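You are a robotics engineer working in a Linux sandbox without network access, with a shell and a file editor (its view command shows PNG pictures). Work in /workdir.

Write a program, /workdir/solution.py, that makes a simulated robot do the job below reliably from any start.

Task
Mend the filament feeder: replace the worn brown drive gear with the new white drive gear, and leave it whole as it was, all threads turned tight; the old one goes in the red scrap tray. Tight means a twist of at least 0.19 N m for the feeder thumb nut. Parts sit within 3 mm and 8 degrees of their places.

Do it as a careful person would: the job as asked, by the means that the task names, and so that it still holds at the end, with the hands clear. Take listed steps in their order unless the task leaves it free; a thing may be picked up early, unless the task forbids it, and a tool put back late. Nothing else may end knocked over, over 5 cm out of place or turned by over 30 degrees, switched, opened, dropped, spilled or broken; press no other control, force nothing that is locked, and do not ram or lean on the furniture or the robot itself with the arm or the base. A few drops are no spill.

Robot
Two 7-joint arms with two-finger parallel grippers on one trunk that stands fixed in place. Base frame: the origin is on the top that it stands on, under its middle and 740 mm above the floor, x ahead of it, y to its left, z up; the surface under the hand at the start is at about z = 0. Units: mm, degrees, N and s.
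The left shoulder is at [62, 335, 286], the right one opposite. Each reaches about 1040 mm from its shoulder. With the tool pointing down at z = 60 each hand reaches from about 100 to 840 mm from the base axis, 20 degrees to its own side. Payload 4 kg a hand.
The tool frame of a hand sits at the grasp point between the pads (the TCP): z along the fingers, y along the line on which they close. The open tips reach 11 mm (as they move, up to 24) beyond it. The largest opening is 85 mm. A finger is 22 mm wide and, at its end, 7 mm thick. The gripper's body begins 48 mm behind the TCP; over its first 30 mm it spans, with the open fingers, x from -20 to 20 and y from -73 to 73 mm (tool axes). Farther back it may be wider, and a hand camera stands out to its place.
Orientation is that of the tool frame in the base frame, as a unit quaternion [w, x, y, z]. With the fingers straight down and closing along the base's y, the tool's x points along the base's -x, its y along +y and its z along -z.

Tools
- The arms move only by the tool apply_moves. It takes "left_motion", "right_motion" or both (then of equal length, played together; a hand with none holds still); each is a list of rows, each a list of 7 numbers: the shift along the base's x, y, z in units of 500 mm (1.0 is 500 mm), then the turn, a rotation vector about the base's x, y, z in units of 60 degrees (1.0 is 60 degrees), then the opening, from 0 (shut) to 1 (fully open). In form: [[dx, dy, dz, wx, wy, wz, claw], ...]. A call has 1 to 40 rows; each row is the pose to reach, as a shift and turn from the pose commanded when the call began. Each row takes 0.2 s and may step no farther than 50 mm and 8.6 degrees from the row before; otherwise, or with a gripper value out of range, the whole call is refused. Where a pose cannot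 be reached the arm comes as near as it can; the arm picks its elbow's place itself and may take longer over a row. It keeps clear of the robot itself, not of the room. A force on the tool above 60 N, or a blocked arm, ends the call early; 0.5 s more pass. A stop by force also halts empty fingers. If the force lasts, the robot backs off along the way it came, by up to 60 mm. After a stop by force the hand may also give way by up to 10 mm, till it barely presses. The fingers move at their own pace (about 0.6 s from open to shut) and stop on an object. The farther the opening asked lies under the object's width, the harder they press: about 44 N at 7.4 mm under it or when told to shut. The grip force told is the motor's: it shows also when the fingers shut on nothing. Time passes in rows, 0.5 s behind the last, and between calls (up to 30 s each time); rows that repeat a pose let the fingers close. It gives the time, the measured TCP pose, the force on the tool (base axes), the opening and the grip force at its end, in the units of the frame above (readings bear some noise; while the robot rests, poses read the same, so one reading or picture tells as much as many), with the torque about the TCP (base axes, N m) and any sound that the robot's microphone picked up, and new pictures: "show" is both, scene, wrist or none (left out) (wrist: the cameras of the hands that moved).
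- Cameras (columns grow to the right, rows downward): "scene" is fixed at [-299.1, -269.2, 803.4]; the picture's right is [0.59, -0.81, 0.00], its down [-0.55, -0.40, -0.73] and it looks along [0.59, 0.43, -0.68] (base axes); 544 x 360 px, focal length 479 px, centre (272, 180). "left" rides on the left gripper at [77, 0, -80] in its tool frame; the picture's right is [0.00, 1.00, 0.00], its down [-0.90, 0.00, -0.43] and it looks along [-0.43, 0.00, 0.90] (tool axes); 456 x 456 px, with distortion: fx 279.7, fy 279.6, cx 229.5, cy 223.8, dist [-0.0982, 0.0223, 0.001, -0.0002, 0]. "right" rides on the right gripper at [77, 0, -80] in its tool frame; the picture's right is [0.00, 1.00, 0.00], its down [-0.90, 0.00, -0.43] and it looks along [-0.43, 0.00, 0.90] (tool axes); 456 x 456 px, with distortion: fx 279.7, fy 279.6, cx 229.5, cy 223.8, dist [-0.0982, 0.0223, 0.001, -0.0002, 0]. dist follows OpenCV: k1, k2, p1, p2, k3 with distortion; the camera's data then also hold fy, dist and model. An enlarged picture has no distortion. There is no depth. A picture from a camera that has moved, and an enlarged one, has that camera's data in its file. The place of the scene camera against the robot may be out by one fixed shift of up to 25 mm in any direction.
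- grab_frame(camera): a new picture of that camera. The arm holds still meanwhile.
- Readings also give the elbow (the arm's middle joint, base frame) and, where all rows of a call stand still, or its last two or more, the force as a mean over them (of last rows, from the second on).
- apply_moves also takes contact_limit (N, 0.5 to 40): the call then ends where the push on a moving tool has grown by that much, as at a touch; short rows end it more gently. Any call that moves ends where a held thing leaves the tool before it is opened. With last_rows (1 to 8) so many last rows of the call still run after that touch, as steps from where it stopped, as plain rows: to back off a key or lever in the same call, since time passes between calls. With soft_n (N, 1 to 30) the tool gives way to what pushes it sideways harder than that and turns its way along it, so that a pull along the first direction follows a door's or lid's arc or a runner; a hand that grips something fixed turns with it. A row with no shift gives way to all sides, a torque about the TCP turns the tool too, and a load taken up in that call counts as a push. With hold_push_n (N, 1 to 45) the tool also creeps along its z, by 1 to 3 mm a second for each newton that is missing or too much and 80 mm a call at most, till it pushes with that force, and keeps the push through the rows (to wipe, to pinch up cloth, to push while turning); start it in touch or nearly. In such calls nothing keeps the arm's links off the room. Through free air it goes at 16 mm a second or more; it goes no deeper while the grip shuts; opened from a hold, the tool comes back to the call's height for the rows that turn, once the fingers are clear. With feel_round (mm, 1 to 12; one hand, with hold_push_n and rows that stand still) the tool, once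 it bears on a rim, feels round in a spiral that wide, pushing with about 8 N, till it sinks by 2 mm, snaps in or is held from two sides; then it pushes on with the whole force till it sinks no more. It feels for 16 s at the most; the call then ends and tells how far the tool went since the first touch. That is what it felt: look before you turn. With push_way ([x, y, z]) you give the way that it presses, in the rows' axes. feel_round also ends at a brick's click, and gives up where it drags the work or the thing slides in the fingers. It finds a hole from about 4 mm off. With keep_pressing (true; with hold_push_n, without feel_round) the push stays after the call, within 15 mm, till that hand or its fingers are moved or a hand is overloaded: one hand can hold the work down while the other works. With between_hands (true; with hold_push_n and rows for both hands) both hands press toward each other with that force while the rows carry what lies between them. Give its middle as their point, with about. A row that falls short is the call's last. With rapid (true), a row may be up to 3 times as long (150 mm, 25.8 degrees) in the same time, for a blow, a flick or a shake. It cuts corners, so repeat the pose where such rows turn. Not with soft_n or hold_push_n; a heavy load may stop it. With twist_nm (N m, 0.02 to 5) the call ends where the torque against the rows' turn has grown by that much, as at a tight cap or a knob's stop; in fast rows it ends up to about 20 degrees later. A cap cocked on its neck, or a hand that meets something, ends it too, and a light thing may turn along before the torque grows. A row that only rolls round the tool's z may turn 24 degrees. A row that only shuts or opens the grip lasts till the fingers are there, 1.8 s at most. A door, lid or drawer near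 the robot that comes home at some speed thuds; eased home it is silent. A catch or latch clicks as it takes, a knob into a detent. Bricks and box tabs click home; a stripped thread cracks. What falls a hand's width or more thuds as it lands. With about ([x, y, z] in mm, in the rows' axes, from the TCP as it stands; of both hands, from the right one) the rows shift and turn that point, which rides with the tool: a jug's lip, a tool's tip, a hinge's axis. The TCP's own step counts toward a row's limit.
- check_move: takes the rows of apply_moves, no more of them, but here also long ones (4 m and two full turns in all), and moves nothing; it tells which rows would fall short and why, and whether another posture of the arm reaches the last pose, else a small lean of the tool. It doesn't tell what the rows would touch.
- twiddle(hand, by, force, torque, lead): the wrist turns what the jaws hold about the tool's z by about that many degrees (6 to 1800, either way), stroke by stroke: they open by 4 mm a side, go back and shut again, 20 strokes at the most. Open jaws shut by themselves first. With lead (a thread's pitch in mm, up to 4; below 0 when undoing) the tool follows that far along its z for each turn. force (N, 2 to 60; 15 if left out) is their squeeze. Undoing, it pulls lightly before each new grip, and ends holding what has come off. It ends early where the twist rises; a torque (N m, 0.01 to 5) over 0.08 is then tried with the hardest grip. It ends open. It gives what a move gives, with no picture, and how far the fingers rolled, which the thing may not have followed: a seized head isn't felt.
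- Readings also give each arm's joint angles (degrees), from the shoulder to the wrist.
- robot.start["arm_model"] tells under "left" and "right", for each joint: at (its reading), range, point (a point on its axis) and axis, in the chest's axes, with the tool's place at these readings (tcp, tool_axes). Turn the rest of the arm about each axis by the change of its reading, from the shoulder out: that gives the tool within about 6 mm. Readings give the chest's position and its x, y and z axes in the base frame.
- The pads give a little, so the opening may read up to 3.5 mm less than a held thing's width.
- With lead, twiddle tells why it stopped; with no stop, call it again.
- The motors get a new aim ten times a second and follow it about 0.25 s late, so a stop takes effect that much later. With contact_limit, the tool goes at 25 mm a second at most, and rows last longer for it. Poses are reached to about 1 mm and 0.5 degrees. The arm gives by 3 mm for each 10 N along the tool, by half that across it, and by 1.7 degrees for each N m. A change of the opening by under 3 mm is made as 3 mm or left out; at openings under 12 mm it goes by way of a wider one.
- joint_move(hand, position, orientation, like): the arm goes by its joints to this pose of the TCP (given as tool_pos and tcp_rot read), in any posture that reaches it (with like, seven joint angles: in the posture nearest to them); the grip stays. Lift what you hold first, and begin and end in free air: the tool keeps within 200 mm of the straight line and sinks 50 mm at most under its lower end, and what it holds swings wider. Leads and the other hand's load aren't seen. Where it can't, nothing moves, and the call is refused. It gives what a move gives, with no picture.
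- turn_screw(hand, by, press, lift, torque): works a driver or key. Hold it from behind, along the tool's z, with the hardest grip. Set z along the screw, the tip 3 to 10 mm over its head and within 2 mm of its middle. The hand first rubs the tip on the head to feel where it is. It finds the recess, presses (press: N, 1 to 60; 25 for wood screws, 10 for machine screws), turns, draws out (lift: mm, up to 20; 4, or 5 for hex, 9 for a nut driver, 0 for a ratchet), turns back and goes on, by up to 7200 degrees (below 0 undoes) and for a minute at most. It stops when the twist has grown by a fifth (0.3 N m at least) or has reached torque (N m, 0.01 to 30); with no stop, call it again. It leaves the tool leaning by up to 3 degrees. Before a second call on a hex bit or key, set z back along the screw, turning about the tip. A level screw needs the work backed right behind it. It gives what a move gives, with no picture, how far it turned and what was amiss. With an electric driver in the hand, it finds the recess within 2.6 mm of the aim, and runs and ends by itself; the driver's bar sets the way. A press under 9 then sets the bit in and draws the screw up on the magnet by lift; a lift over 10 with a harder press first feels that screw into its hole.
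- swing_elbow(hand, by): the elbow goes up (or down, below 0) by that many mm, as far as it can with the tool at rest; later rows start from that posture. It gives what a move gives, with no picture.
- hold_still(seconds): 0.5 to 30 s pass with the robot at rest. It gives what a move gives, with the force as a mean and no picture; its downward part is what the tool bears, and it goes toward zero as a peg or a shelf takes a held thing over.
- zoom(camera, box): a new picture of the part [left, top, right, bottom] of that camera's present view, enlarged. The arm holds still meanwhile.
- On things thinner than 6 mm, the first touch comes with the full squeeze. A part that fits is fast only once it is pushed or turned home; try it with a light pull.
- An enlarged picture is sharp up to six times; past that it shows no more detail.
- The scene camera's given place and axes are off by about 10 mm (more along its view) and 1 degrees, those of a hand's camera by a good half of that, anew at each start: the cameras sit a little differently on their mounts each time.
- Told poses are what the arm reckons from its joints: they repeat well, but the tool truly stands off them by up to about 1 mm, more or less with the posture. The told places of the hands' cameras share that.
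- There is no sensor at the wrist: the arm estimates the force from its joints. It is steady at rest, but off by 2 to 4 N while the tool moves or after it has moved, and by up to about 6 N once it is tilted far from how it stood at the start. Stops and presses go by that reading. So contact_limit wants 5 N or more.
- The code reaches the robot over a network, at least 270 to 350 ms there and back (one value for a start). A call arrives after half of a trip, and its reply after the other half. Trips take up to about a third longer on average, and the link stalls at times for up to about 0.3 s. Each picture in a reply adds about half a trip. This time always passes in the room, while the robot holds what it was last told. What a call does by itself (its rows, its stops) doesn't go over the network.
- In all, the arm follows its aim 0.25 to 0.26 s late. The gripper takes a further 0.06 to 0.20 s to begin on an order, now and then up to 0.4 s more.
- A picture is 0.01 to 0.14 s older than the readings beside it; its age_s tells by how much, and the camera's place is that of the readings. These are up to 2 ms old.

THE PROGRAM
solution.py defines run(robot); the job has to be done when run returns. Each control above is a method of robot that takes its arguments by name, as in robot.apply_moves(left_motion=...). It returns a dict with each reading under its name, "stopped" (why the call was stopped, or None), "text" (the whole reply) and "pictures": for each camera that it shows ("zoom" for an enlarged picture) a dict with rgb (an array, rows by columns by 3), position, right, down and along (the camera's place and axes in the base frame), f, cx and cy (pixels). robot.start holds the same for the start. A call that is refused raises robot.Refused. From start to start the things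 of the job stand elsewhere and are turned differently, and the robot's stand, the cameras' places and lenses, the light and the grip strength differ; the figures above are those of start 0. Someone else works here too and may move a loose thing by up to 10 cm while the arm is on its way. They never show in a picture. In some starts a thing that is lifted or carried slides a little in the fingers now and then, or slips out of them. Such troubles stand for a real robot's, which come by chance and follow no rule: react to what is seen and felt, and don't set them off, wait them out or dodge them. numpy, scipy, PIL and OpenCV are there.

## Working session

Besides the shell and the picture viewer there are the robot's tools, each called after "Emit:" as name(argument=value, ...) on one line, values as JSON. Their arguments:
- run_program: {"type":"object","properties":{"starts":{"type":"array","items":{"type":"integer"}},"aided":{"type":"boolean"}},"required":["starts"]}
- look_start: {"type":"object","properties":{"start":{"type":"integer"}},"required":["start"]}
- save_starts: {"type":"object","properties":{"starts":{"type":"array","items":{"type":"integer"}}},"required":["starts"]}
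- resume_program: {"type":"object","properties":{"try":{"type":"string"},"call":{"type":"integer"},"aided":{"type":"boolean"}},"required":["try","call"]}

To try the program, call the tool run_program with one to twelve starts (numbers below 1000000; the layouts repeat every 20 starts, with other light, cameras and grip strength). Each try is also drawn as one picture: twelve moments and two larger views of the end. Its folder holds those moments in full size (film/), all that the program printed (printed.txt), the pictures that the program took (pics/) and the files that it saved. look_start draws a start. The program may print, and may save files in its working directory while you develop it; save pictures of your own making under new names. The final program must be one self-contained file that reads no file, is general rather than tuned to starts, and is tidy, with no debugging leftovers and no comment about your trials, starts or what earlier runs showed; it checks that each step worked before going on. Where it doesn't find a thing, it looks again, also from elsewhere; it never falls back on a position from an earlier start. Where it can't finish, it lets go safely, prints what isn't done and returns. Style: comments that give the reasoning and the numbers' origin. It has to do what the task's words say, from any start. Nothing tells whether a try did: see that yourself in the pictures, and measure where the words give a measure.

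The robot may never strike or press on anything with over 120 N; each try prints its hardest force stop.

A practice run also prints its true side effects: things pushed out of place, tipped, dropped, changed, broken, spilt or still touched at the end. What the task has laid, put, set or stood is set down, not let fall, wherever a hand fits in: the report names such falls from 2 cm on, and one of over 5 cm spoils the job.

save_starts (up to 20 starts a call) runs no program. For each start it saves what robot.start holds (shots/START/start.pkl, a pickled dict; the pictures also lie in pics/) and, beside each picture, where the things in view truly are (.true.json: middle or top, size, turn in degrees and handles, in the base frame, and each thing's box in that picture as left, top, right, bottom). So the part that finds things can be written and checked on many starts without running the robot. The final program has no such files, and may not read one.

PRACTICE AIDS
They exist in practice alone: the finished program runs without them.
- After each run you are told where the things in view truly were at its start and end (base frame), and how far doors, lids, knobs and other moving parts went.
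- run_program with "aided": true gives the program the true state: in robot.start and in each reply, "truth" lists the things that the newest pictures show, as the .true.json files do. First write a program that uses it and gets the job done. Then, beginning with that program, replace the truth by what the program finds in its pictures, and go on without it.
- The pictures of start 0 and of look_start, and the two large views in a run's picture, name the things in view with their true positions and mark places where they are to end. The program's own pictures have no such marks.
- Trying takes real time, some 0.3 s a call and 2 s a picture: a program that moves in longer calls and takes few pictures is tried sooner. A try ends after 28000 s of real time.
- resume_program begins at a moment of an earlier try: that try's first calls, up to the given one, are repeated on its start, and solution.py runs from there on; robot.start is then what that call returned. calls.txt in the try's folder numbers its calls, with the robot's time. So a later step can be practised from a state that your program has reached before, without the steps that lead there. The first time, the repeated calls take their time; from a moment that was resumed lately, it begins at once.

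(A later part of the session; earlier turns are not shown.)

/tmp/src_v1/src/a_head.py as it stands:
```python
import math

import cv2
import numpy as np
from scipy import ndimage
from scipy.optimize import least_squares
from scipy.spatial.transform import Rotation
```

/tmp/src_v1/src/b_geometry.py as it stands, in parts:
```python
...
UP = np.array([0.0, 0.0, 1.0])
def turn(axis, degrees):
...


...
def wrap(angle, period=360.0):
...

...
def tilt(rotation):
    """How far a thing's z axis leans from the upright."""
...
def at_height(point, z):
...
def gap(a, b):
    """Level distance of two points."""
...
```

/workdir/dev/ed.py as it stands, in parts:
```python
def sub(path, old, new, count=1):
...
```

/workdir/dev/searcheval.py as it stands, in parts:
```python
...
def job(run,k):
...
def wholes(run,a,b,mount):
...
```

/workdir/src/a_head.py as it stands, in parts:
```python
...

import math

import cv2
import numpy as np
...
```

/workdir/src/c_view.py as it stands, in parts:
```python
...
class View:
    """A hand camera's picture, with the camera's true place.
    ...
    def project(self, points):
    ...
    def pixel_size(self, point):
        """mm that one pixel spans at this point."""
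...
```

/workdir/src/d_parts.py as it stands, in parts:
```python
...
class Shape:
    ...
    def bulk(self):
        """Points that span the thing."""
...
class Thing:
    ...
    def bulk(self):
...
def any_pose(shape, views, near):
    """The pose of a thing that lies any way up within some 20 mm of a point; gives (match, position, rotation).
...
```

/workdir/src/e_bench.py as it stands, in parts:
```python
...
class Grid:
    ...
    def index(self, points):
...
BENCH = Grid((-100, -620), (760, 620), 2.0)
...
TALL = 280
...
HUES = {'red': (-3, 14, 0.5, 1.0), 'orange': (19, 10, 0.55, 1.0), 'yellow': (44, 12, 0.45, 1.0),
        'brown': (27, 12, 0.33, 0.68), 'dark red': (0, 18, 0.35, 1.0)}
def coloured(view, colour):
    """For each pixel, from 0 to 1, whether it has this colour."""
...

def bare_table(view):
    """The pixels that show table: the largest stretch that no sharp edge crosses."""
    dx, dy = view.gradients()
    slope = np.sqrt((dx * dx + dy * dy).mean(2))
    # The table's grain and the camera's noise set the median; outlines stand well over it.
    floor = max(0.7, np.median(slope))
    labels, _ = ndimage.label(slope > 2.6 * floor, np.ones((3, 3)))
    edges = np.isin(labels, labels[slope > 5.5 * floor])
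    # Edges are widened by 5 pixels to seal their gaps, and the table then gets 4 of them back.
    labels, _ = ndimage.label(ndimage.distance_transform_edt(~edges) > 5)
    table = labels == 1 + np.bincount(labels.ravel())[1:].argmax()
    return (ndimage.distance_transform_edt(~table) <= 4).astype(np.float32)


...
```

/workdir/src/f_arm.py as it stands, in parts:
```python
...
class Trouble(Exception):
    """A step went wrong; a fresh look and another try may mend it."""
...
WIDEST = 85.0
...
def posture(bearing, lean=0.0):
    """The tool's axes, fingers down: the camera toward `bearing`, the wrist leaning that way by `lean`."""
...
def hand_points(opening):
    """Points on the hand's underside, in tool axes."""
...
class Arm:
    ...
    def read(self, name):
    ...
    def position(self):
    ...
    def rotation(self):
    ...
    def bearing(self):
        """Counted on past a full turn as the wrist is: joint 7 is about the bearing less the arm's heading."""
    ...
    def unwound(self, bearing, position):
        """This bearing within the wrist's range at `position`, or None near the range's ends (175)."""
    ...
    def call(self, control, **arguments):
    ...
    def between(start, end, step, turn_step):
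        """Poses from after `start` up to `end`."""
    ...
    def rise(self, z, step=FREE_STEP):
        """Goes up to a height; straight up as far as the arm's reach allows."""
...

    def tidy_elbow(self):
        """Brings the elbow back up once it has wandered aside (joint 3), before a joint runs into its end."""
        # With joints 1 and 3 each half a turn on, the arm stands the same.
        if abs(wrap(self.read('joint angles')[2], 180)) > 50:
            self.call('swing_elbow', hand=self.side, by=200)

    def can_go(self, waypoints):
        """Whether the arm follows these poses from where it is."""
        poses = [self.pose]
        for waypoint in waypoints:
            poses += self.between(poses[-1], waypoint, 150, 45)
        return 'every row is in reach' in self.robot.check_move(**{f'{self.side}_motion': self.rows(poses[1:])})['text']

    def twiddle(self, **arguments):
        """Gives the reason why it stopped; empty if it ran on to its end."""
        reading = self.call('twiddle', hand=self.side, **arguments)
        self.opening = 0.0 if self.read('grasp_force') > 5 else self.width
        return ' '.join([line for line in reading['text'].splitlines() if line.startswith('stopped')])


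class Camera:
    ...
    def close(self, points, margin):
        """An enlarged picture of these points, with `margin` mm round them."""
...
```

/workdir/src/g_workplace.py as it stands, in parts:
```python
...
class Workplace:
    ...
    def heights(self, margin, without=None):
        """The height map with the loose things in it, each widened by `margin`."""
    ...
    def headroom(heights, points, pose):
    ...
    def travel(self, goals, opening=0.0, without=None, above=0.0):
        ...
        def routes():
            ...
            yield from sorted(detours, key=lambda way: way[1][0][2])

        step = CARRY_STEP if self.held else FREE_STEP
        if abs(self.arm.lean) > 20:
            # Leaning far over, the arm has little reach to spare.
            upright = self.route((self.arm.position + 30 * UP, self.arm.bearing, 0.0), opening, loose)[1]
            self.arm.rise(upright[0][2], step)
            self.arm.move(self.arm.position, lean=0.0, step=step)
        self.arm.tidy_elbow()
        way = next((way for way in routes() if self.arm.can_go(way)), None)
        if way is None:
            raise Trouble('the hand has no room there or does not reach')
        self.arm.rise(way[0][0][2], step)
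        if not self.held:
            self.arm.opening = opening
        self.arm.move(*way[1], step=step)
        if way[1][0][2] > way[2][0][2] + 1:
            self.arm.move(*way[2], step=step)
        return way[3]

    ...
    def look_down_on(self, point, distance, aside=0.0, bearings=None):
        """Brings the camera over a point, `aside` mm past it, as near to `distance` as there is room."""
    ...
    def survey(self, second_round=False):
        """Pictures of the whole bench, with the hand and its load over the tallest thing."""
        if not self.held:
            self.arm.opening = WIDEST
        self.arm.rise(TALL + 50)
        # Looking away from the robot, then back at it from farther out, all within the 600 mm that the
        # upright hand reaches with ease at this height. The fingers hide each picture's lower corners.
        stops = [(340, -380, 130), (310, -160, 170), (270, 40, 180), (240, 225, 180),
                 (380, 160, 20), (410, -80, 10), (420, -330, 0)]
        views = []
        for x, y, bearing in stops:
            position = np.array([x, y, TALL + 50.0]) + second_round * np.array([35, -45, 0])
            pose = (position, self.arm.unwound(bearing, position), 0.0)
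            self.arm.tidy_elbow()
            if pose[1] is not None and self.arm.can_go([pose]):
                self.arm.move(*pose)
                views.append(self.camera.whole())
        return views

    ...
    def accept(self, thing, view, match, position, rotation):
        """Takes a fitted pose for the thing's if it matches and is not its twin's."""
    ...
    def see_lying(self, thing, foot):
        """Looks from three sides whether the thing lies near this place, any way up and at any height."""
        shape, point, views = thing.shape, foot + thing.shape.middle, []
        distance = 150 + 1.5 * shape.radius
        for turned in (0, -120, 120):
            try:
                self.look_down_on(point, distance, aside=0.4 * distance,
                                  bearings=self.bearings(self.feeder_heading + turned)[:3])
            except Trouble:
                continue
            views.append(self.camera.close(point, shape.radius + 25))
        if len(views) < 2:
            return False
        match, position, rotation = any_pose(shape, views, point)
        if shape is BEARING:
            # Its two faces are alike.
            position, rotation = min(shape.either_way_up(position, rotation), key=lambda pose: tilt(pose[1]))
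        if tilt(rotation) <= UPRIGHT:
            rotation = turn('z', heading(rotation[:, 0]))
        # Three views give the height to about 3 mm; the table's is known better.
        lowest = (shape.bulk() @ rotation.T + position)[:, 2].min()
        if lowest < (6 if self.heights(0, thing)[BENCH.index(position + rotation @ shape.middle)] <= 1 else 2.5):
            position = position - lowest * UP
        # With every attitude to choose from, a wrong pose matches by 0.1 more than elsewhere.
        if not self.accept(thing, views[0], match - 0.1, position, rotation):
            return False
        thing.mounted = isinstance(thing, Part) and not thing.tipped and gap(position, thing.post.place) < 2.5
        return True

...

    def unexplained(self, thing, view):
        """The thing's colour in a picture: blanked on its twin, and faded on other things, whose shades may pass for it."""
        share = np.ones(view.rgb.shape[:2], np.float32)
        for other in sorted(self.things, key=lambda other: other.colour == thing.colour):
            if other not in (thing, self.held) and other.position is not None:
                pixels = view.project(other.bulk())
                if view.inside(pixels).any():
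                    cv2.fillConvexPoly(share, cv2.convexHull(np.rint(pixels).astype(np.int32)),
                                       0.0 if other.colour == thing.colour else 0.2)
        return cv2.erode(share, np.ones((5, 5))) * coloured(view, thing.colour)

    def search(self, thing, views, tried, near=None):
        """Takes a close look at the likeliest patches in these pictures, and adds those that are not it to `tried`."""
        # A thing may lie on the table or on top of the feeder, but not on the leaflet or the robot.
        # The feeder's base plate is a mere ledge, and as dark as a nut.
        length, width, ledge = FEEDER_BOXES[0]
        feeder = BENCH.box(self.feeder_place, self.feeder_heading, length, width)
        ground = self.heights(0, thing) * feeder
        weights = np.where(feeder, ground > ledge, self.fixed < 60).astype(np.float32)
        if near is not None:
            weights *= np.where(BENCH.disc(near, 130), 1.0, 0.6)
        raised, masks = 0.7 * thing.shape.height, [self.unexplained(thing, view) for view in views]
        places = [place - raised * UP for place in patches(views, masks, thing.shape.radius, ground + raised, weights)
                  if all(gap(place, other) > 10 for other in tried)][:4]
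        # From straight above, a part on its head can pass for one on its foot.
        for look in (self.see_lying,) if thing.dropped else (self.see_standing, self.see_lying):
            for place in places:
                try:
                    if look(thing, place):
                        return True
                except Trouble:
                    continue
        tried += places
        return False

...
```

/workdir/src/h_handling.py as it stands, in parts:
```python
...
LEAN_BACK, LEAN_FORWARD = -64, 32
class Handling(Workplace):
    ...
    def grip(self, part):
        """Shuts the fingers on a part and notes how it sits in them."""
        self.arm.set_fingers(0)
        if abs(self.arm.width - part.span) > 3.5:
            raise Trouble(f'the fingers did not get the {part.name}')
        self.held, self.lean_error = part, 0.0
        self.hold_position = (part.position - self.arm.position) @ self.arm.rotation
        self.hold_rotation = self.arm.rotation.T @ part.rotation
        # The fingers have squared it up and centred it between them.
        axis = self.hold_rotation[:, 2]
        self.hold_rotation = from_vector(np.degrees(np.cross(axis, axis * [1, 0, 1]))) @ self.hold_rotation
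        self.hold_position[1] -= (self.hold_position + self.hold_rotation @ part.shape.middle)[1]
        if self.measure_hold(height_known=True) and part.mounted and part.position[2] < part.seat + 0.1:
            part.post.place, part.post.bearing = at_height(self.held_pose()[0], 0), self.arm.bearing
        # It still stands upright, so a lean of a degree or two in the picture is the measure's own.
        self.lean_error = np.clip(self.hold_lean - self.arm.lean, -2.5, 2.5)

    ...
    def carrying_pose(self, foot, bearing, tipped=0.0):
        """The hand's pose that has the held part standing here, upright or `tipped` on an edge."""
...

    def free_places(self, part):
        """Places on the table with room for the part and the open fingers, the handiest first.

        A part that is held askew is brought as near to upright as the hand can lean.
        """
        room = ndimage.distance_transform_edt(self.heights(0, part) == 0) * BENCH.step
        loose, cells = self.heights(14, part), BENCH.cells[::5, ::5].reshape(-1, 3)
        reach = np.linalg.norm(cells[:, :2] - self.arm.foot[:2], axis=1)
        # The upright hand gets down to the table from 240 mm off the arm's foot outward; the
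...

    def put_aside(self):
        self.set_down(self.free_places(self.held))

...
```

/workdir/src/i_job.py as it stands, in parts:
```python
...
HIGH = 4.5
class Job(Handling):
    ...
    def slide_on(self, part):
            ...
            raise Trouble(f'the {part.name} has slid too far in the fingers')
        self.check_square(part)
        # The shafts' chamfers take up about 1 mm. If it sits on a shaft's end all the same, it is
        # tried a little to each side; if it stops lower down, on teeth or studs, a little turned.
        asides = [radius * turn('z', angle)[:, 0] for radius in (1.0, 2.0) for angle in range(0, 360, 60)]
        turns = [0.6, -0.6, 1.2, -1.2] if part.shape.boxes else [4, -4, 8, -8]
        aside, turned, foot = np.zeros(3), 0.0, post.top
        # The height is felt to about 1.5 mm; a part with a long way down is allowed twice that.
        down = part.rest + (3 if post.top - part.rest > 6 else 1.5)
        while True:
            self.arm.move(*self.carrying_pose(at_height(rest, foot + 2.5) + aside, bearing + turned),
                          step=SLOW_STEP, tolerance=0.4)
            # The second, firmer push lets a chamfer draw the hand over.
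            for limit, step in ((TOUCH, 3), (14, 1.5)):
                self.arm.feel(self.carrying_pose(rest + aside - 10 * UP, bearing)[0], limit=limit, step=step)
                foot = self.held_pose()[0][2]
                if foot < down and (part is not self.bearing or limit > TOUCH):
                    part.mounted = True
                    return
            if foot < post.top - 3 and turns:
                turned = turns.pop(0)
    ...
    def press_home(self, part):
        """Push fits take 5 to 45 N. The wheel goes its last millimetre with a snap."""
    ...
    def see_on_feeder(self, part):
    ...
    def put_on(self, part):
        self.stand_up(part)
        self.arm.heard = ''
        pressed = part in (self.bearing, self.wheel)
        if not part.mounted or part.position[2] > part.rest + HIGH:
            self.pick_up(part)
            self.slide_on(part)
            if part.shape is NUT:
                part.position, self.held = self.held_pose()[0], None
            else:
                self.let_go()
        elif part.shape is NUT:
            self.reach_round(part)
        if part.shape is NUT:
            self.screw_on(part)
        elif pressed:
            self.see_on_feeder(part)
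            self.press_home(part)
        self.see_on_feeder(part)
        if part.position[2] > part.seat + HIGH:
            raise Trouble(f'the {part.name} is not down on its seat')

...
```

```bash
cd /workdir; cat > dev/anyfeat.py <<'EOF'
import pickle, sys, numpy as np
exec(''.join(open('/workdir/src/'+f).read() for f in ('a_head.py','b_geometry.py','c_view.py','d_parts.py','e_bench.py')))
pos,neg=pickle.load(open('/tmp/anyset.pkl','rb')); fits=pickle.load(open('/tmp/anyfit.pkl','rb'))
def feats(shape,col,views,p,R):
    out=[]
    for v in views:
        m=np.zeros(v.rgb.shape[:2],np.uint8)
        cv2.fillConvexPoly(m,cv2.convexHull(np.rint(v.project(shape.bulk()@R.T+p)).astype(np.int32)),1)
        d=ndimage.distance_transform_edt(m==0)*v.pixel_size(p); ringm=(d>1)&(d<5); m=m>0
        if m.sum()<10: out.append([0,0,0,0]); continue
        c=coloured(v,col); b=bare_table(v)
        out.append([c[m].mean(),c[ringm].mean(),max(coloured(v,o)[m].mean() for o in ('orange','red','yellow','brown') if o!=col), (cv2.cvtColor(v.rgb,cv2.COLOR_RGB2HSV)[...,1]>90)[m].mean()])
    return np.mean(out,0)
rows=[]
for i,((run,n,name,views,near,t),(m,p,R)) in enumerate(zip(pos+neg,fits)):
    shape=globals()[name]; V=[View(a,b) for a,b in views]
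    col={'NUT':'black','WHEEL':'yellow','BEARING':'dark red','COVER':'orange','TRAY':'red'}.get(name) or ('brown' if t and 'brown' in t['name'] else 'white')
    if t is None and m<0.28: continue
    f=feats(shape,col,V,p,R)
    err=np.linalg.norm(p+R@shape.middle-t['centre']) if t else -1
    dt=abs(tilt(R)-t['tilt']) if t else 0
    if name=='BEARING' and t: dt=min(dt,abs(180-tilt(R)-t['tilt']))
    rows.append((name,t is None or err>4.5 or dt>20,m,'%s %3d %s %s m%.2f own %.2f ring %.2f foreign %.2f sat %.2f t%.0f err %.0f/%.0f'%(name[:3],i,run[-3:],'NEG' if t is None else 'BAD' if err>4.5 or dt>20 else '   ',m,*f,tilt(R),err,dt)))
for r in sorted(rows): print(r[3])
EOF
python3 dev/anyfeat.py
```

```text
BEA  43 136     m0.68 own 0.41 ring 0.00 foreign 0.39 sat 0.43 t0 err 1/0
BEA  38 135     m0.74 own 0.44 ring 0.00 foreign 0.42 sat 0.44 t180 err 1/0
BEA  35 135     m0.75 own 0.44 ring 0.00 foreign 0.42 sat 0.44 t180 err 2/0
BEA  19 131     m0.78 own 0.44 ring 0.00 foreign 0.41 sat 0.45 t180 err 2/0
BEA 100 130 NEG m0.28 own 0.30 ring 0.14 foreign 0.94 sat 0.95 t91 err -1/0
BEA 149 133 NEG m0.29 own 0.26 ring 0.15 foreign 0.95 sat 0.96 t90 err -1/0
BEA 190 138 NEG m0.30 own 0.86 ring 0.51 foreign 0.84 sat 0.86 t105 err -1/0
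BEA 138 132 NEG m0.30 own 0.94 ring 0.58 foreign 0.91 sat 0.94 t108 err -1/0
BEA 104 130 NEG m0.30 own 0.24 ring 0.10 foreign 0.77 sat 0.79 t95 err -1/0
BEA 128 132 NEG m0.31 own 0.97 ring 0.70 foreign 0.95 sat 0.97 t103 err -1/0
BEA 217 184 NEG m0.31 own 0.14 ring 0.02 foreign 0.64 sat 0.75 t104 err -1/0
BEA 151 134 NEG m0.32 own 0.08 ring 0.01 foreign 0.93 sat 0.94 t89 err -1/0
BEA 167 135 NEG m0.32 own 0.51 ring 0.49 foreign 0.49 sat 0.51 t98 err -1/0
BEA 219 184 NEG m0.33 own 0.11 ring 0.01 foreign 0.60 sat 0.73 t64 err -1/0
BEA 162 134 NEG m0.34 own 0.02 ring 0.00 foreign 0.97 sat 0.98 t99 err -1/0
BEA 220 184 NEG m0.40 own 0.38 ring 0.28 foreign 0.83 sat 0.86 t86 err -1/0
BEA 150 133 NEG m0.44 own 0.19 ring 0.17 foreign 0.89 sat 0.90 t80 err -1/0
BEA 142 133 NEG m0.45 own 0.22 ring 0.16 foreign 0.89 sat 0.90 t80 err -1/0
BEA 161 134 NEG m0.45 own 0.06 ring 0.01 foreign 0.92 sat 0.93 t110 err -1/0
BEA 144 133 NEG m0.47 own 0.21 ring 0.19 foreign 0.88 sat 0.89 t80 err -1/0
BEA 221 184 NEG m0.48 own 0.25 ring 0.16 foreign 0.84 sat 0.85 t83 err -1/0
BEA 218 184 NEG m0.50 own 0.23 ring 0.20 foreign 0.85 sat 0.86 t82 err -1/0
BEA 152 134 NEG m0.71 own 0.42 ring 0.00 foreign 0.40 sat 0.44 t180 err -1/0
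BEA 129 132 NEG m0.76 own 0.42 ring 0.00 foreign 0.40 sat 0.42 t180 err -1/0
BEA 119 131 NEG m0.80 own 0.42 ring 0.00 foreign 0.40 sat 0.46 t180 err -1/0
COV  22 131     m0.78 own 0.90 ring 0.00 foreign 0.15 sat 0.93 t7 err 2/2
COV  93 148 NEG m0.29 own 0.42 ring 0.30 foreign 0.08 sat 0.43 t7 err -1/0
COV  88 141 NEG m0.29 own 0.42 ring 0.33 foreign 0.13 sat 0.44 t6 err -1/0
COV  95 148 NEG m0.33 own 0.63 ring 0.10 foreign 0.12 sat 0.65 t7 err -1/0
COV  94 148 NEG m0.34 own 0.63 ring 0.09 foreign 0.14 sat 0.65 t4 err -1/0
COV  91 141 NEG m0.34 own 0.64 ring 0.10 foreign 0.24 sat 0.66 t6 err -1/0
COV  90 141 NEG m0.35 own 0.64 ring 0.10 foreign 0.21 sat 0.66 t7 err -1/0
COV  87 141 NEG m0.37 own 0.63 ring 0.12 foreign 0.22 sat 0.65 t6 err -1/0
GEA   3 126     m0.49 own 0.56 ring 0.06 foreign 0.00 sat 0.00 t31 err 1/1
GEA   2 123     m0.51 own 0.83 ring 0.05 foreign 0.01 sat 0.01 t2 err 2/2
GEA   0 120     m0.55 own 0.78 ring 0.04 foreign 0.00 sat 0.00 t32 err 1/0
GEA   4 127     m0.56 own 0.75 ring 0.04 foreign 0.00 sat 0.00 t32 err 1/0
GEA   9 129     m0.61 own 0.78 ring 0.03 foreign 0.00 sat 0.00 t0 err 0/0
GEA  54 173     m0.61 own 0.65 ring 0.03 foreign 0.11 sat 0.12 t179 err 2/1
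GEA  20 131     m0.63 own 0.59 ring 0.08 foreign 0.12 sat 0.13 t179 err 2/1
GEA   1 121     m0.63 own 0.80 ring 0.04 foreign 0.00 sat 0.00 t0 err 1/0
GEA   5 127     m0.65 own 0.78 ring 0.03 foreign 0.01 sat 0.01 t0 err 1/0
GEA  55 173     m0.65 own 0.62 ring 0.02 foreign 0.12 sat 0.13 t179 err 1/1
GEA  53 173     m0.67 own 0.65 ring 0.02 foreign 0.08 sat 0.10 t180 err 3/0
GEA  21 131 BAD m0.62 own 0.63 ring 0.01 foreign 0.09 sat 0.13 t0 err 3/180
NUT  49 166     m0.33 own 0.95 ring 0.05 foreign 0.00 sat 0.00 t180 err 1/0
NUT  50 166     m0.36 own 0.96 ring 0.06 foreign 0.00 sat 0.00 t170 err 2/10
NUT  44 136     m0.37 own 0.84 ring 0.03 foreign 0.06 sat 0.15 t160 err 1/4
NUT  36 135     m0.42 own 0.77 ring 0.09 foreign 0.00 sat 0.10 t4 err 1/4
NUT  10 145     m0.43 own 0.94 ring 0.09 foreign 0.00 sat 0.01 t6 err 2/6
NUT   7 127     m0.48 own 0.96 ring 0.07 foreign 0.00 sat 0.01 t180 err 1/0
NUT  15 130     m0.51 own 0.95 ring 0.11 foreign 0.00 sat 0.00 t0 err 0/0
NUT  29 133     m0.53 own 0.96 ring 0.11 foreign 0.00 sat 0.00 t0 err 1/0
NUT  11 145     m0.54 own 0.96 ring 0.08 foreign 0.00 sat 0.01 t0 err 3/0
NUT  17 131     m0.56 own 0.82 ring 0.12 foreign 0.12 sat 0.17 t38 err 2/1
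NUT  25 132     m0.56 own 0.96 ring 0.04 foreign 0.00 sat 0.00 t180 err 2/0
NUT   8 127     m0.58 own 0.79 ring 0.00 foreign 0.13 sat 0.17 t1 err 1/1
NUT  32 134     m0.58 own 0.97 ring 0.10 foreign 0.00 sat 0.00 t0 err 1/0
NUT  12 165     m0.59 own 0.96 ring 0.07 foreign 0.00 sat 0.00 t0 err 2/0
NUT  18 131     m0.59 own 0.96 ring 0.12 foreign 0.00 sat 0.00 t0 err 2/0
NUT  46 138     m0.61 own 0.95 ring 0.14 foreign 0.00 sat 0.02 t1 err 1/1
NUT  47 138     m0.62 own 0.93 ring 0.19 foreign 0.00 sat 0.02 t0 err 1/0
NUT  26 132     m0.63 own 0.97 ring 0.14 foreign 0.00 sat 0.00 t0 err 1/0
NUT  42 136 BAD m0.25 own 0.80 ring 0.07 foreign 0.00 sat 0.00 t157 err 3/67
NUT  41 136 BAD m0.26 own 0.81 ring 0.06 foreign 0.00 sat 0.00 t158 err 3/68
NUT 107 130 NEG m0.28 own 0.49 ring 0.23 foreign 0.01 sat 0.02 t92 err -1/0
NUT 178 136 NEG m0.28 own 0.14 ring 0.19 foreign 0.30 sat 0.73 t102 err -1/0
NUT 201 166 NEG m0.28 own 0.76 ring 0.38 foreign 0.01 sat 0.14 t88 err -1/0
NUT 170 136 NEG m0.31 own 0.79 ring 0.58 foreign 0.00 sat 0.00 t80 err -1/0
NUT 123 131 NEG m0.34 own 0.22 ring 0.16 foreign 0.07 sat 0.60 t84 err -1/0
NUT  45 136 BAD m0.36 own 0.84 ring 0.03 foreign 0.05 sat 0.14 t24 err 5/132
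NUT  85 127 NEG m0.36 own 0.77 ring 0.63 foreign 0.00 sat 0.00 t84 err -1/0
NUT 114 130 NEG m0.37 own 0.60 ring 0.43 foreign 0.00 sat 0.07 t72 err -1/0
NUT 113 130 NEG m0.40 own 0.11 ring 0.12 foreign 0.15 sat 0.71 t75 err -1/0
NUT 165 135 NEG m0.40 own 0.94 ring 0.04 foreign 0.00 sat 0.00 t180 err -1/0
NUT 121 131 NEG m0.41 own 0.64 ring 0.17 foreign 0.01 sat 0.24 t103 err -1/0
NUT 125 131 NEG m0.41 own 0.17 ring 0.13 foreign 0.28 sat 0.31 t168 err -1/0
NUT 153 134 NEG m0.43 own 0.96 ring 0.14 foreign 0.00 sat 0.00 t180 err -1/0
NUT  62 120 NEG m0.50 own 0.96 ring 0.04 foreign 0.00 sat 0.00 t178 err -1/0
NUT  67 120 NEG m0.51 own 0.94 ring 0.24 foreign 0.00 sat 0.00 t180 err -1/0
NUT  59 120 NEG m0.51 own 0.96 ring 0.06 foreign 0.00 sat 0.00 t180 err -1/0
NUT  68 120 NEG m0.52 own 0.96 ring 0.03 foreign 0.00 sat 0.00 t180 err -1/0
NUT 195 166 NEG m0.52 own 0.97 ring 0.05 foreign 0.00 sat 0.00 t180 err -1/0
NUT  66 120 NEG m0.53 own 0.96 ring 0.03 foreign 0.00 sat 0.00 t179 err -1/0
NUT  63 120 NEG m0.55 own 0.83 ring 0.00 foreign 0.11 sat 0.16 t0 err -1/0
NUT  61 120 NEG m0.57 own 0.84 ring 0.00 foreign 0.11 sat 0.15 t0 err -1/0
NUT 130 132 NEG m0.60 own 0.86 ring 0.19 foreign 0.00 sat 0.09 t0 err -1/0
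NUT 154 134 NEG m0.64 own 0.97 ring 0.12 foreign 0.00 sat 0.00 t0 err -1/0
WHE  34 135     m0.41 own 0.92 ring 0.01 foreign 0.06 sat 0.93 t0 err 1/0
WHE  37 135     m0.50 own 0.94 ring 0.01 foreign 0.07 sat 0.94 t1 err 1/1
WHE  33 135     m0.52 own 0.92 ring 0.02 foreign 0.09 sat 0.94 t179 err 2/1
WHE  31 134     m0.55 own 0.94 ring 0.00 foreign 0.00 sat 0.95 t0 err 1/0
WHE  40 136     m0.56 own 0.94 ring 0.00 foreign 0.03 sat 0.95 t0 err 1/0
WHE  28 133     m0.56 own 0.93 ring 0.00 foreign 0.01 sat 0.94 t2 err 1/2
WHE  13 130     m0.59 own 0.93 ring 0.00 foreign 0.02 sat 0.94 t179 err 1/1
WHE  51 171     m0.59 own 0.93 ring 0.00 foreign 0.05 sat 0.94 t1 err 3/1
WHE  39 136     m0.60 own 0.92 ring 0.00 foreign 0.04 sat 0.94 t180 err 2/0
WHE  14 130     m0.60 own 0.94 ring 0.00 foreign 0.02 sat 0.95 t0 err 1/0
WHE  16 131     m0.60 own 0.94 ring 0.01 foreign 0.01 sat 0.95 t0 err 1/0
WHE  24 132     m0.61 own 0.93 ring 0.00 foreign 0.00 sat 0.94 t0 err 2/0
WHE  27 133     m0.62 own 0.94 ring 0.00 foreign 0.03 sat 0.96 t180 err 1/0
WHE  30 134     m0.65 own 0.94 ring 0.00 foreign 0.00 sat 0.96 t179 err 1/1
WHE  48 138     m0.66 own 0.93 ring 0.00 foreign 0.06 sat 0.97 t180 err 1/0
WHE   6 127     m0.66 own 0.95 ring 0.00 foreign 0.11 sat 0.97 t178 err 1/2
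WHE  52 171     m0.67 own 0.94 ring 0.00 foreign 0.09 sat 0.96 t177 err 3/3
WHE  23 132     m0.67 own 0.93 ring 0.00 foreign 0.00 sat 0.94 t180 err 1/0
WHE 127 131 NEG m0.50 own 0.93 ring 0.00 foreign 0.03 sat 0.94 t0 err -1/0
WHE 155 134 NEG m0.62 own 0.95 ring 0.00 foreign 0.00 sat 0.96 t0 err -1/0
WHE 191 138 NEG m0.62 own 0.96 ring 0.00 foreign 0.01 sat 0.97 t0 err -1/0
WHE 169 135 NEG m0.63 own 0.92 ring 0.00 foreign 0.15 sat 0.94 t179 err -1/0
WHE 126 131 NEG m0.64 own 0.94 ring 0.00 foreign 0.04 sat 0.95 t179 err -1/0
WHE 131 132 NEG m0.66 own 0.91 ring 0.00 foreign 0.00 sat 0.93 t180 err -1/0
WHE  58 120 NEG m0.66 own 0.94 ring 0.00 foreign 0.04 sat 0.96 t179 err -1/0
```

```bash
cd /workdir/runs; python3 - <<'EOF'
import glob,re,collections
W=collections.defaultdict(list); M=collections.defaultdict(list)
for r in sorted(glob.glob('02[3578]_*')):
    prev=''
    for l in open(r+'/log.txt'):
        m=re.search(r'measure_hold (\w+) (\w+ \w+).* lean ([-\d.]+) w ([\d.]+)',l)
        if m: W[m.group(2),abs(float(m.group(3)))>35].append(float(m.group(4)))
        m=re.search(r'accept True (\w+ \w+).* m([\d.]+) mid \[.*?, .*?, ([\d.]+)\]',l)
        if m and 'any_pose' not in prev: M[m.group(1),float(m.group(3))>40].append(float(m.group(2)))
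        prev=l
import numpy as np
for k in sorted(W): print('W',k,len(W[k]),np.percentile(W[k],[0,2,50,98,100]))
for k in sorted(M): print('M',k,len(M[k]),np.sort(M[k])[:5],np.median(M[k]))
EOF
grep -h "swing_elbow" 02[58]_*/log.txt | wc -l; grep -h "= travel" 02[58]_*/log.txt | sed 's/.* J \[//; s/\]//' | awk -F, '{if ($3>90||$3<-90) a++; if ($5>90||$5<-90) b++; if ($6<0) c++; if ($2<0) d++; if($2>75) e++; n++} END{print n,a,b,c,d,e}'; grep -h "= travel" 02[3578]_*/log.txt | awk -F'J \\[' '{split($2,j,","); if (j[3]>90||j[3]<-90) print}' | cut -c15-130 | head -8
```

```text
W ('brown drive', False) 117 [18.3 18.6 18.8 18.9 18.9]
W ('feed wheel', False) 239 [31.1 31.2 31.9 32.1 32.1]
W ('feed wheel', True) 27 [31.6 31.6 31.7 31.9 31.9]
W ('gear cover', False) 219 [39.9 39.9 40.  40.1 40.6]
W ('thrust bearing', False) 238 [21.5 21.6 22.  22.1 22.1]
W ('thumb nut', False) 470 [24.3 24.5 24.8 25.  25. ]
W ('thumb nut', True) 13 [24.3  24.42 24.9  25.3  25.3 ]
W ('white drive', False) 99 [18.3 18.3 18.9 18.9 18.9]
W ('white drive', True) 9 [62.8   62.864 63.2   63.4   63.4  ]
M ('brown drive', False) 54 [0.53 0.53 0.54 0.55 0.56] 0.595
M ('brown drive', True) 32 [0.37 0.37 0.38 0.39 0.39] 0.41
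M ('feed wheel', False) 44 [0.38 0.38 0.41 0.44 0.44] 0.56
M ('feed wheel', True) 108 [0.53 0.53 0.54 0.54 0.54] 0.59
M ('gear cover', False) 40 [0.6  0.6  0.61 0.61 0.62] 0.76
M ('gear cover', True) 71 [0.65 0.65 0.65 0.65 0.66] 0.7
M ('scrap tray', False) 119 [0.57 0.57 0.59 0.6  0.61] 0.64
M ('thrust bearing', False) 43 [0.76 0.8  0.8  0.8  0.8 ] 0.83
M ('thrust bearing', True) 185 [0.52 0.6  0.6  0.61 0.61] 0.67
M ('thumb nut', False) 77 [0.37 0.37 0.38 0.38 0.38] 0.47
M ('thumb nut', True) 563 [0.54 0.54 0.54 0.54 0.55] 0.65
M ('white drive', False) 80 [0.54 0.54 0.55 0.55 0.55] 0.59
M ('white drive', True) 36 [0.4  0.42 0.42 0.43 0.43] 0.46
231
2027 126 5 10 140 2
   = travel ([214.36, -210.59, 141.9] 89.89 0.00) J [-73.0, -12.0, -97.0, 141.0, -18.0, 39.0, 80.0]
 = travel ([213.69, -134.17, 48.0] 89.89 0) J [-99.0, -28.0, -135.0, 140.0, -47.0, 27.0, 94.0]
   = travel ([135.84, 31.14, 82.3] 89.84 0.00) J [-84.0, -24.0, -151.0, 115.0, -16.0, 45.0, 31.0]
 = travel ([135.83, 29.53, 165.0] 89.89 0.00) J [-80.0, -21.0, -147.0, 113.0, -15.0, 50.0, 31.0]
   = travel ([300.33, -56.13, 116.9] 89.89 0.00) J [-112.0, -26.0, -150.0, 117.0, -20.0, 42.0, 65.0]
 = travel ([301.49, 20.76, 25.5] 89.89 0) J [-110.0, -40.0, -154.0, 109.0, -27.0, 38.0, 62.0]
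   = travel ([135.84, 30.47, 101.63] 89.84 0.00) J [-84.0, -26.0, -151.0, 116.0, -19.0, 42.0, 34.0]
 = travel ([135.83, 29.53, 165.0] 89.89 0.00) J [-82.0, -21.0, -150.0, 113.0, -14.0, 50.0, 30.0]
```

```bash
cd /workdir; cat > /tmp/e.py <<'EOF'
exec(open('/workdir/dev/ed.py').read())
sub('src/a_head.py', 'import math\n', 'import math\nfrom itertools import islice\n')
# --- posture
between('src/f_arm.py', '    def tidy_elbow(self):', '    def can_go(', '''    def tidy_elbow(self):
        """Brings the elbow back up once it has wandered aside (joint 3), before a joint runs into its end."""
        # With joints 1 and 3 each half a turn on, the arm stands the same.
        if abs(wrap(self.read('joint angles')[2], 180)) > 50:
            self.call('swing_elbow', hand=self.side, by=200)

    @property
    def flipped(self):
        """Whether the shoulder or the wrist has gone over to its mirror posture, in which the joints' ends lie ahead."""
        joints = self.read('joint angles')
        return abs(joints[2]) > 100 or (abs(joints[4]) > 90 and joints[5] < 0)

    def unflip(self):
        """Goes by the joints to a pose ahead of the shoulder, so high that the tool may sink 50 mm on its way."""
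        self.rise(TALL + 100)
        self.call('joint_move', hand=self.side, position=at_height(self.foot + [330, 0, 0], TALL + 100).tolist(),
                  orientation=np.roll(Rotation.from_matrix(posture(90)).as_quat(), 1).tolist(),
                  like=[0, 5, 0, 85, 0, 90, 90])

''')
sub('src/g_workplace.py', '''        self.arm.tidy_elbow()
        way = next((way for way in routes() if self.arm.can_go(way)), None)
        if way is None:
            raise Trouble''', '''        self.arm.tidy_elbow()
        # Close to its foot the arm would only flip again.
        if self.arm.flipped and not self.held and gap(self.arm.position, self.arm.foot) > 330:
            self.arm.unflip()
        way = next((way for way in routes() if self.arm.can_go(way)), None)
        if way is None:
            if self.arm.flipped:
                self.arm.unflip()
            raise Trouble''')
sub('src/g_workplace.py', '''        self.arm.rise(TALL + 50)
        # Looking away''', '''        self.arm.rise(TALL + 50)
        if self.arm.flipped:
            self.arm.unflip()
        # Looking away''')
# --- looking at lying things
sub('src/g_workplace.py', '''        for turned in (0, -120, 120):
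            try:
                self.look_down_on(point, distance, aside=0.4 * distance,
                                  bearings=self.bearings(self.feeder_heading + turned)[:3])
            except Trouble:
                continue
            views.append(self.camera.close(point, shape.radius + 25))
''', '''        for turned in (0, -120, 120):
            try:
                self.look_down_on(point, distance, aside=0.4 * distance,
                                  bearings=[bearing for bearing in self.bearings(self.feeder_heading + turned)
                                            if all(abs(wrap(bearing - other)) > 50 for other in taken)])
            except Trouble:
                continue
            views.append(self.camera.close(point, shape.radius + 25))
            taken.append(self.arm.bearing)
''')
sub('src/g_workplace.py', "shape, point, views = thing.shape, foot + thing.shape.middle, []", "shape, point, views, taken = thing.shape, foot + thing.shape.middle, [], []")
sub('src/g_workplace.py', '''        match, position, rotation = any_pose(shape, views, point)
''', '''        match, position, rotation = any_pose(shape, views, point)
        # With every attitude to choose from, stray edges match by up to 0.5 and a black part by as little as 0.3.
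        # Only the true thing also fills its outline with its colour, by 0.4 to 0.95 more than its surroundings.
        match += 0.3 * (np.mean([stands_out(view, thing.colour, shape.bulk() @ rotation.T + position) for view in views]) - 0.9)
''')
sub('src/g_workplace.py', '''        # With every attitude to choose from, a wrong pose matches by 0.1 more than elsewhere.
        if not self.accept(thing, views[0], match - 0.1, position, rotation):''', '''        if not self.accept(thing, views[0], match, position, rotation):''')
sub('src/e_bench.py', '''def bare_table(view):''', '''def outline(view, points):
    """The pixels that a convex thing with these points covers."""
    mask, pixels = np.zeros(view.rgb.shape[:2], np.uint8), view.project(points)
    if view.inside(pixels).any():
        cv2.fillConvexPoly(mask, cv2.convexHull(np.rint(pixels).astype(np.int32)), 1)
    return mask > 0


def stands_out(view, colour, points):
    """How much more of this colour shows within a thing's outline than from 1 to 5 mm round it."""
    inside, mask = outline(view, points), coloured(view, colour)
    distance = ndimage.distance_transform_edt(~inside) * view.pixel_size(points.mean(0))
    border = (distance > 1) & (distance < 5)
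    return mask[inside].mean() - mask[border].mean() if inside.any() and border.any() else 0.0


def bare_table(view):''')
between('src/g_workplace.py', '    def unexplained(self', '    def search(', '''    def unexplained(self, thing, view):
        """The thing's colour in a picture, faded where it is likely to be something else's.

        That is a twin's, a shade of another coloured thing, or the table's own gleam or shadow.
        """
        share = 1 - 0.7 * bare_table(view)
        for other in self.things:
            if other not in (thing, self.held) and other.position is not None:
                alike = 0.0 if other.colour == thing.colour else 0.2 if {other.colour, thing.colour} <= set(HUES) else 1.0
                share[ndimage.binary_dilation(outline(view, other.bulk()), iterations=2)] *= alike
        return share * coloured(view, thing.colour)

''')
# --- gripping
sub('src/h_handling.py', '''        if abs(self.arm.width - part.span) > 3.5:
            raise Trouble(f'the fingers did not get the {part.name}')
''', '''        # Widths read true to 1 mm; across teeth, or a rim that is gripped askew, to 3.
        if abs(self.arm.width - part.span) > (3.5 if part.tipped else 1.8):
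            # If they hold something all the same, the part does not lie as it seemed to.
            part.dropped = self.arm.width > 5
            raise Trouble(f'the fingers did not get the {part.name}')
''')
between('src/h_handling.py', '    def free_places(self', '    def put_aside(', '''    def free_cells(self, room, leaning):
        """Points on the table with `room` round them, the handiest first. A hand that is `leaning` far needs more."""
        cells = BENCH.cells[::5, ::5].reshape(-1, 3)
        reach = np.linalg.norm(cells[:, :2] - self.arm.foot[:2], axis=1)
        # The upright hand gets down to the table from 240 mm off the arm's foot outward; the
        # camera's look needs 77 mm more. The table's back edge lies just behind the robot.
        nearest, farthest = (400, 600) if leaning else (300, 660)
        cells = cells[(room[BENCH.index(cells)] > 46) & (reach > nearest) & (reach < farthest) & (cells[:, 0] > 90)]
        # Within 130 mm of something tall the hand and its camera cannot turn every way.
        cramped = np.maximum((220 if leaning else 130) - ndimage.distance_transform_edt(self.fixed < 120) * BENCH.step, 0)
        return cells[np.argsort(np.linalg.norm(cells[:, :2] - self.arm.position[:2], axis=1)
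                                + 4 * cramped[BENCH.index(cells)])]

    def free_places(self, part):
        """Places on the table for the held part, with room for the open fingers, the handiest first.

        A part that is held askew is brought as near to upright as the hand can lean.
        """
        room, loose = ndimage.distance_transform_edt(self.heights(0, part) == 0) * BENCH.step, self.heights(14, part)
        cells = self.free_cells(room, abs(self.hold_lean) > 20 or part.tipped)
        points, bulk = hand_points(min(part.span + 20, WIDEST)), part.shape.bulk()

        def fits(foot, offset, bearing, lean):
            # The wrist, 310 mm behind the TCP, folds the elbow to its end if it comes close to the shoulder.
            wrist = foot + offset - 310 * posture(bearing, lean)[:, 2]
            # An oblong part lies along the hand's bearing.
            return (gap(wrist, self.arm.foot) > 300 + abs(lean) and self.arm.unwound(bearing, foot) is not None
                    and room[BENCH.index(bulk @ turn('z', bearing).T + foot)].min() > 20
                    and self.headroom(loose, points, (foot + offset, bearing, lean)) > 0)

        def places(tipped):
            given = []
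            for turns in ((0,), (-30, 30, -60, 60, -90, -120)):
                poses = [self.carrying_pose(2 * UP, self.feeder_heading + turned, tipped) for turned in turns]
                for foot in cells:
                    for pose in poses:
                        if all(gap(foot, other) > 40 for other in given) and fits(foot, *pose):
                            given.append(foot)
                            yield foot, pose[1], tipped

        farthest = np.clip(self.hold_lean, LEAN_BACK, LEAN_FORWARD)
        for lean in np.linspace(farthest, 0, 1 + int(abs(farthest) / 4)):
            tipped = lean - self.hold_lean
            # The part has to reach the table before the hand does.
            if abs(lean) <= 4 or self.headroom(0 * loose, hand_points(part.span), self.carrying_pose(0 * UP, 0, tipped)) >= 0:
                yield from islice(places(tipped), 12)

''')
# --- the bearing
sub('src/i_job.py', '''        down = part.rest + (3 if post.top - part.rest > 6 else 1.5)
''', '''        down = part.rest + (3 if post.top - part.rest > 6 else 1.5)
        if part is self.bearing:
            # It may stop on the chamfer, from where pressing takes it on; tried aside, it would tip in the fingers.
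            down = post.top + 1
''')
sub('src/i_job.py', '''            self.see_on_feeder(part)
            self.press_home(part)
''', '''            felt = part.position[2]
            self.see_on_feeder(part)
            if part.position[2] < felt - HIGH:
                # A push fit does not sink by itself; one that has tipped can look like that.
                part.mounted, part.dropped = False, True
                raise Trouble(f'the {part.name} has tipped on its shaft')
            self.press_home(part)
''')
EOF
python3 /tmp/e.py
cat >> dev/searcheval.py <<'EOF'
for run,k,name,a,b,true in (('028_start173',7,'new_gear',322,328,(463,178)),('028_start173',7,'new_gear',380,405,(463,178)),('028_start173',7,'new_gear',458,483,(463,178)),('028_start184',8,'bearing',417,423,(252,31)),('028_start184',8,'bearing',458,464,(252,31))):
    run='/workdir/runs/'+run; j,mount=job(run,k); print(run[-3:],[round(gap(p,true)) for p in places(j,getattr(j,name),wholes(run,a,b,mount))])
EOF
python3 dev/searcheval.py | cut -c1-50 | paste - -; grep -n "def look_down_on" -A8 src/g_workplace.py
```

```text
102 | white [1, 256, 374, 759] | scrap [2]	104 | white [1, 534, 651, 639] | scrap [2]
105 | white [1, 521, 453, 372] | scrap [1]	108 | white [2, 457, 489, 382] | scrap [1]
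110 | white [3, 491, 646, 576] | scrap [1]	111 | white [8, 494, 409, 296] | scrap [2]
112 | white [2, 551, 574, 525] | scrap [1]	113 | white [1, 494, 625, 392] | scrap [3]
115 | white [477, 3, 451, 84] | scrap [4]	116 | white [1, 454, 387, 562] | scrap [1]
118 | white [2, 329, 554, 407] | scrap [1]	119 | white [1, 296, 313, 197] | scrap [3]
140 | white [1, 292, 387, 186] | scrap [1]	141 | white [1, 150, 292, 233] | scrap [5]
142 | white [1, 249, 381, 457] | scrap [2]	143 | white [2, 298, 375, 250] | scrap [1]
145 | white [2, 527, 397, 350] | scrap [2]	146 | white [1, 593, 493, 446] | scrap [3]
147 | white [1, 246, 162, 171] | scrap [3]	148 | white [2, 452, 402, 482] | scrap [0]
149 | white [2, 234, 178, 336] | scrap [2]	154 | white [2, 593, 292, 399] | scrap [1]
157 | white [1, 289, 389, 339] | scrap [1]	165 | white [2, 450, 514, 334] | scrap [3]
148 [2]	148 [4]
141 [2]	145 [2, 98, 202, 200]
165 [1, 121, 311, 210]	173 [15, 590, 647, 544]
173 [199, 14, 298, 346]	173 [211, 14, 291, 795]
184 [47, 185, 147]	184 [48, 147, 190, 206]
136:    def look_down_on(self, point, distance, aside=0.0, bearings=None):
137-        """Brings the camera over a point, `aside` mm past it, as near to `distance` as there is room."""
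138-        opening = self.arm.opening if self.held else WIDEST
139-        self.travel(((point + (distance + higher) * UP - posture(bearing) @ (self.camera.offset - [aside, 0, 0]),
140-                      bearing, 0.0) for higher in (0, 40, 100, 200) for bearing in bearings or self.bearings()),
141-                    opening)
142-
143-    def survey(self, second_round=False):
144-        """Pictures of the whole bench, with the hand and its load over the tallest thing."""
```

```bash
cd /workdir && ls src dev && wc -l src/*.py && cat dev/build.sh && ls runs | tail -5
```

```text
dev:
anyeval.py
anyfeat.py
anyfit.py
anyset.py
base.py
build.sh
c1.py
c2.py
chaos.py
e1.py
e10.py
e11.py
e12.py
e13.py
e2.py
e3.py
e4.py
e5.py
e6.py
e7.py
e8.py
e9.py
ed.py
lib.py
m1.py
m2.py
m3.py
m4.py
m5.py
maps.py
mont.py
mount0.npy
resume.py
searcheval.py
show.py
t1.py
t2.py
t3.py
t4.py
t5.py
t6.py
t7.py
torque.py
walleval.py
wrap.py
x1.py

src:
a_head.py
b_geometry.py
c_view.py
d_parts.py
e_bench.py
f_arm.py
g_workplace.py
h_handling.py
i_job.py
   22 src/a_head.py
   98 src/b_geometry.py
  134 src/c_view.py
  244 src/d_parts.py
  132 src/e_bench.py
  240 src/f_arm.py
  404 src/g_workplace.py
  258 src/h_handling.py
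  295 src/i_job.py
 1827 total
#!/bin/bash
# build.sh            -> final file;  build.sh dbg [extra.py] -> with logging
cd /workdir
cat src/*.py > solution.py
if [ "$1" = dbg ]; then cat $2 dev/wrap.py >> solution.py; fi
python3 -m py_compile solution.py && wc -l solution.py
028_start176
028_start178
028_start179
028_start181
028_start184
```

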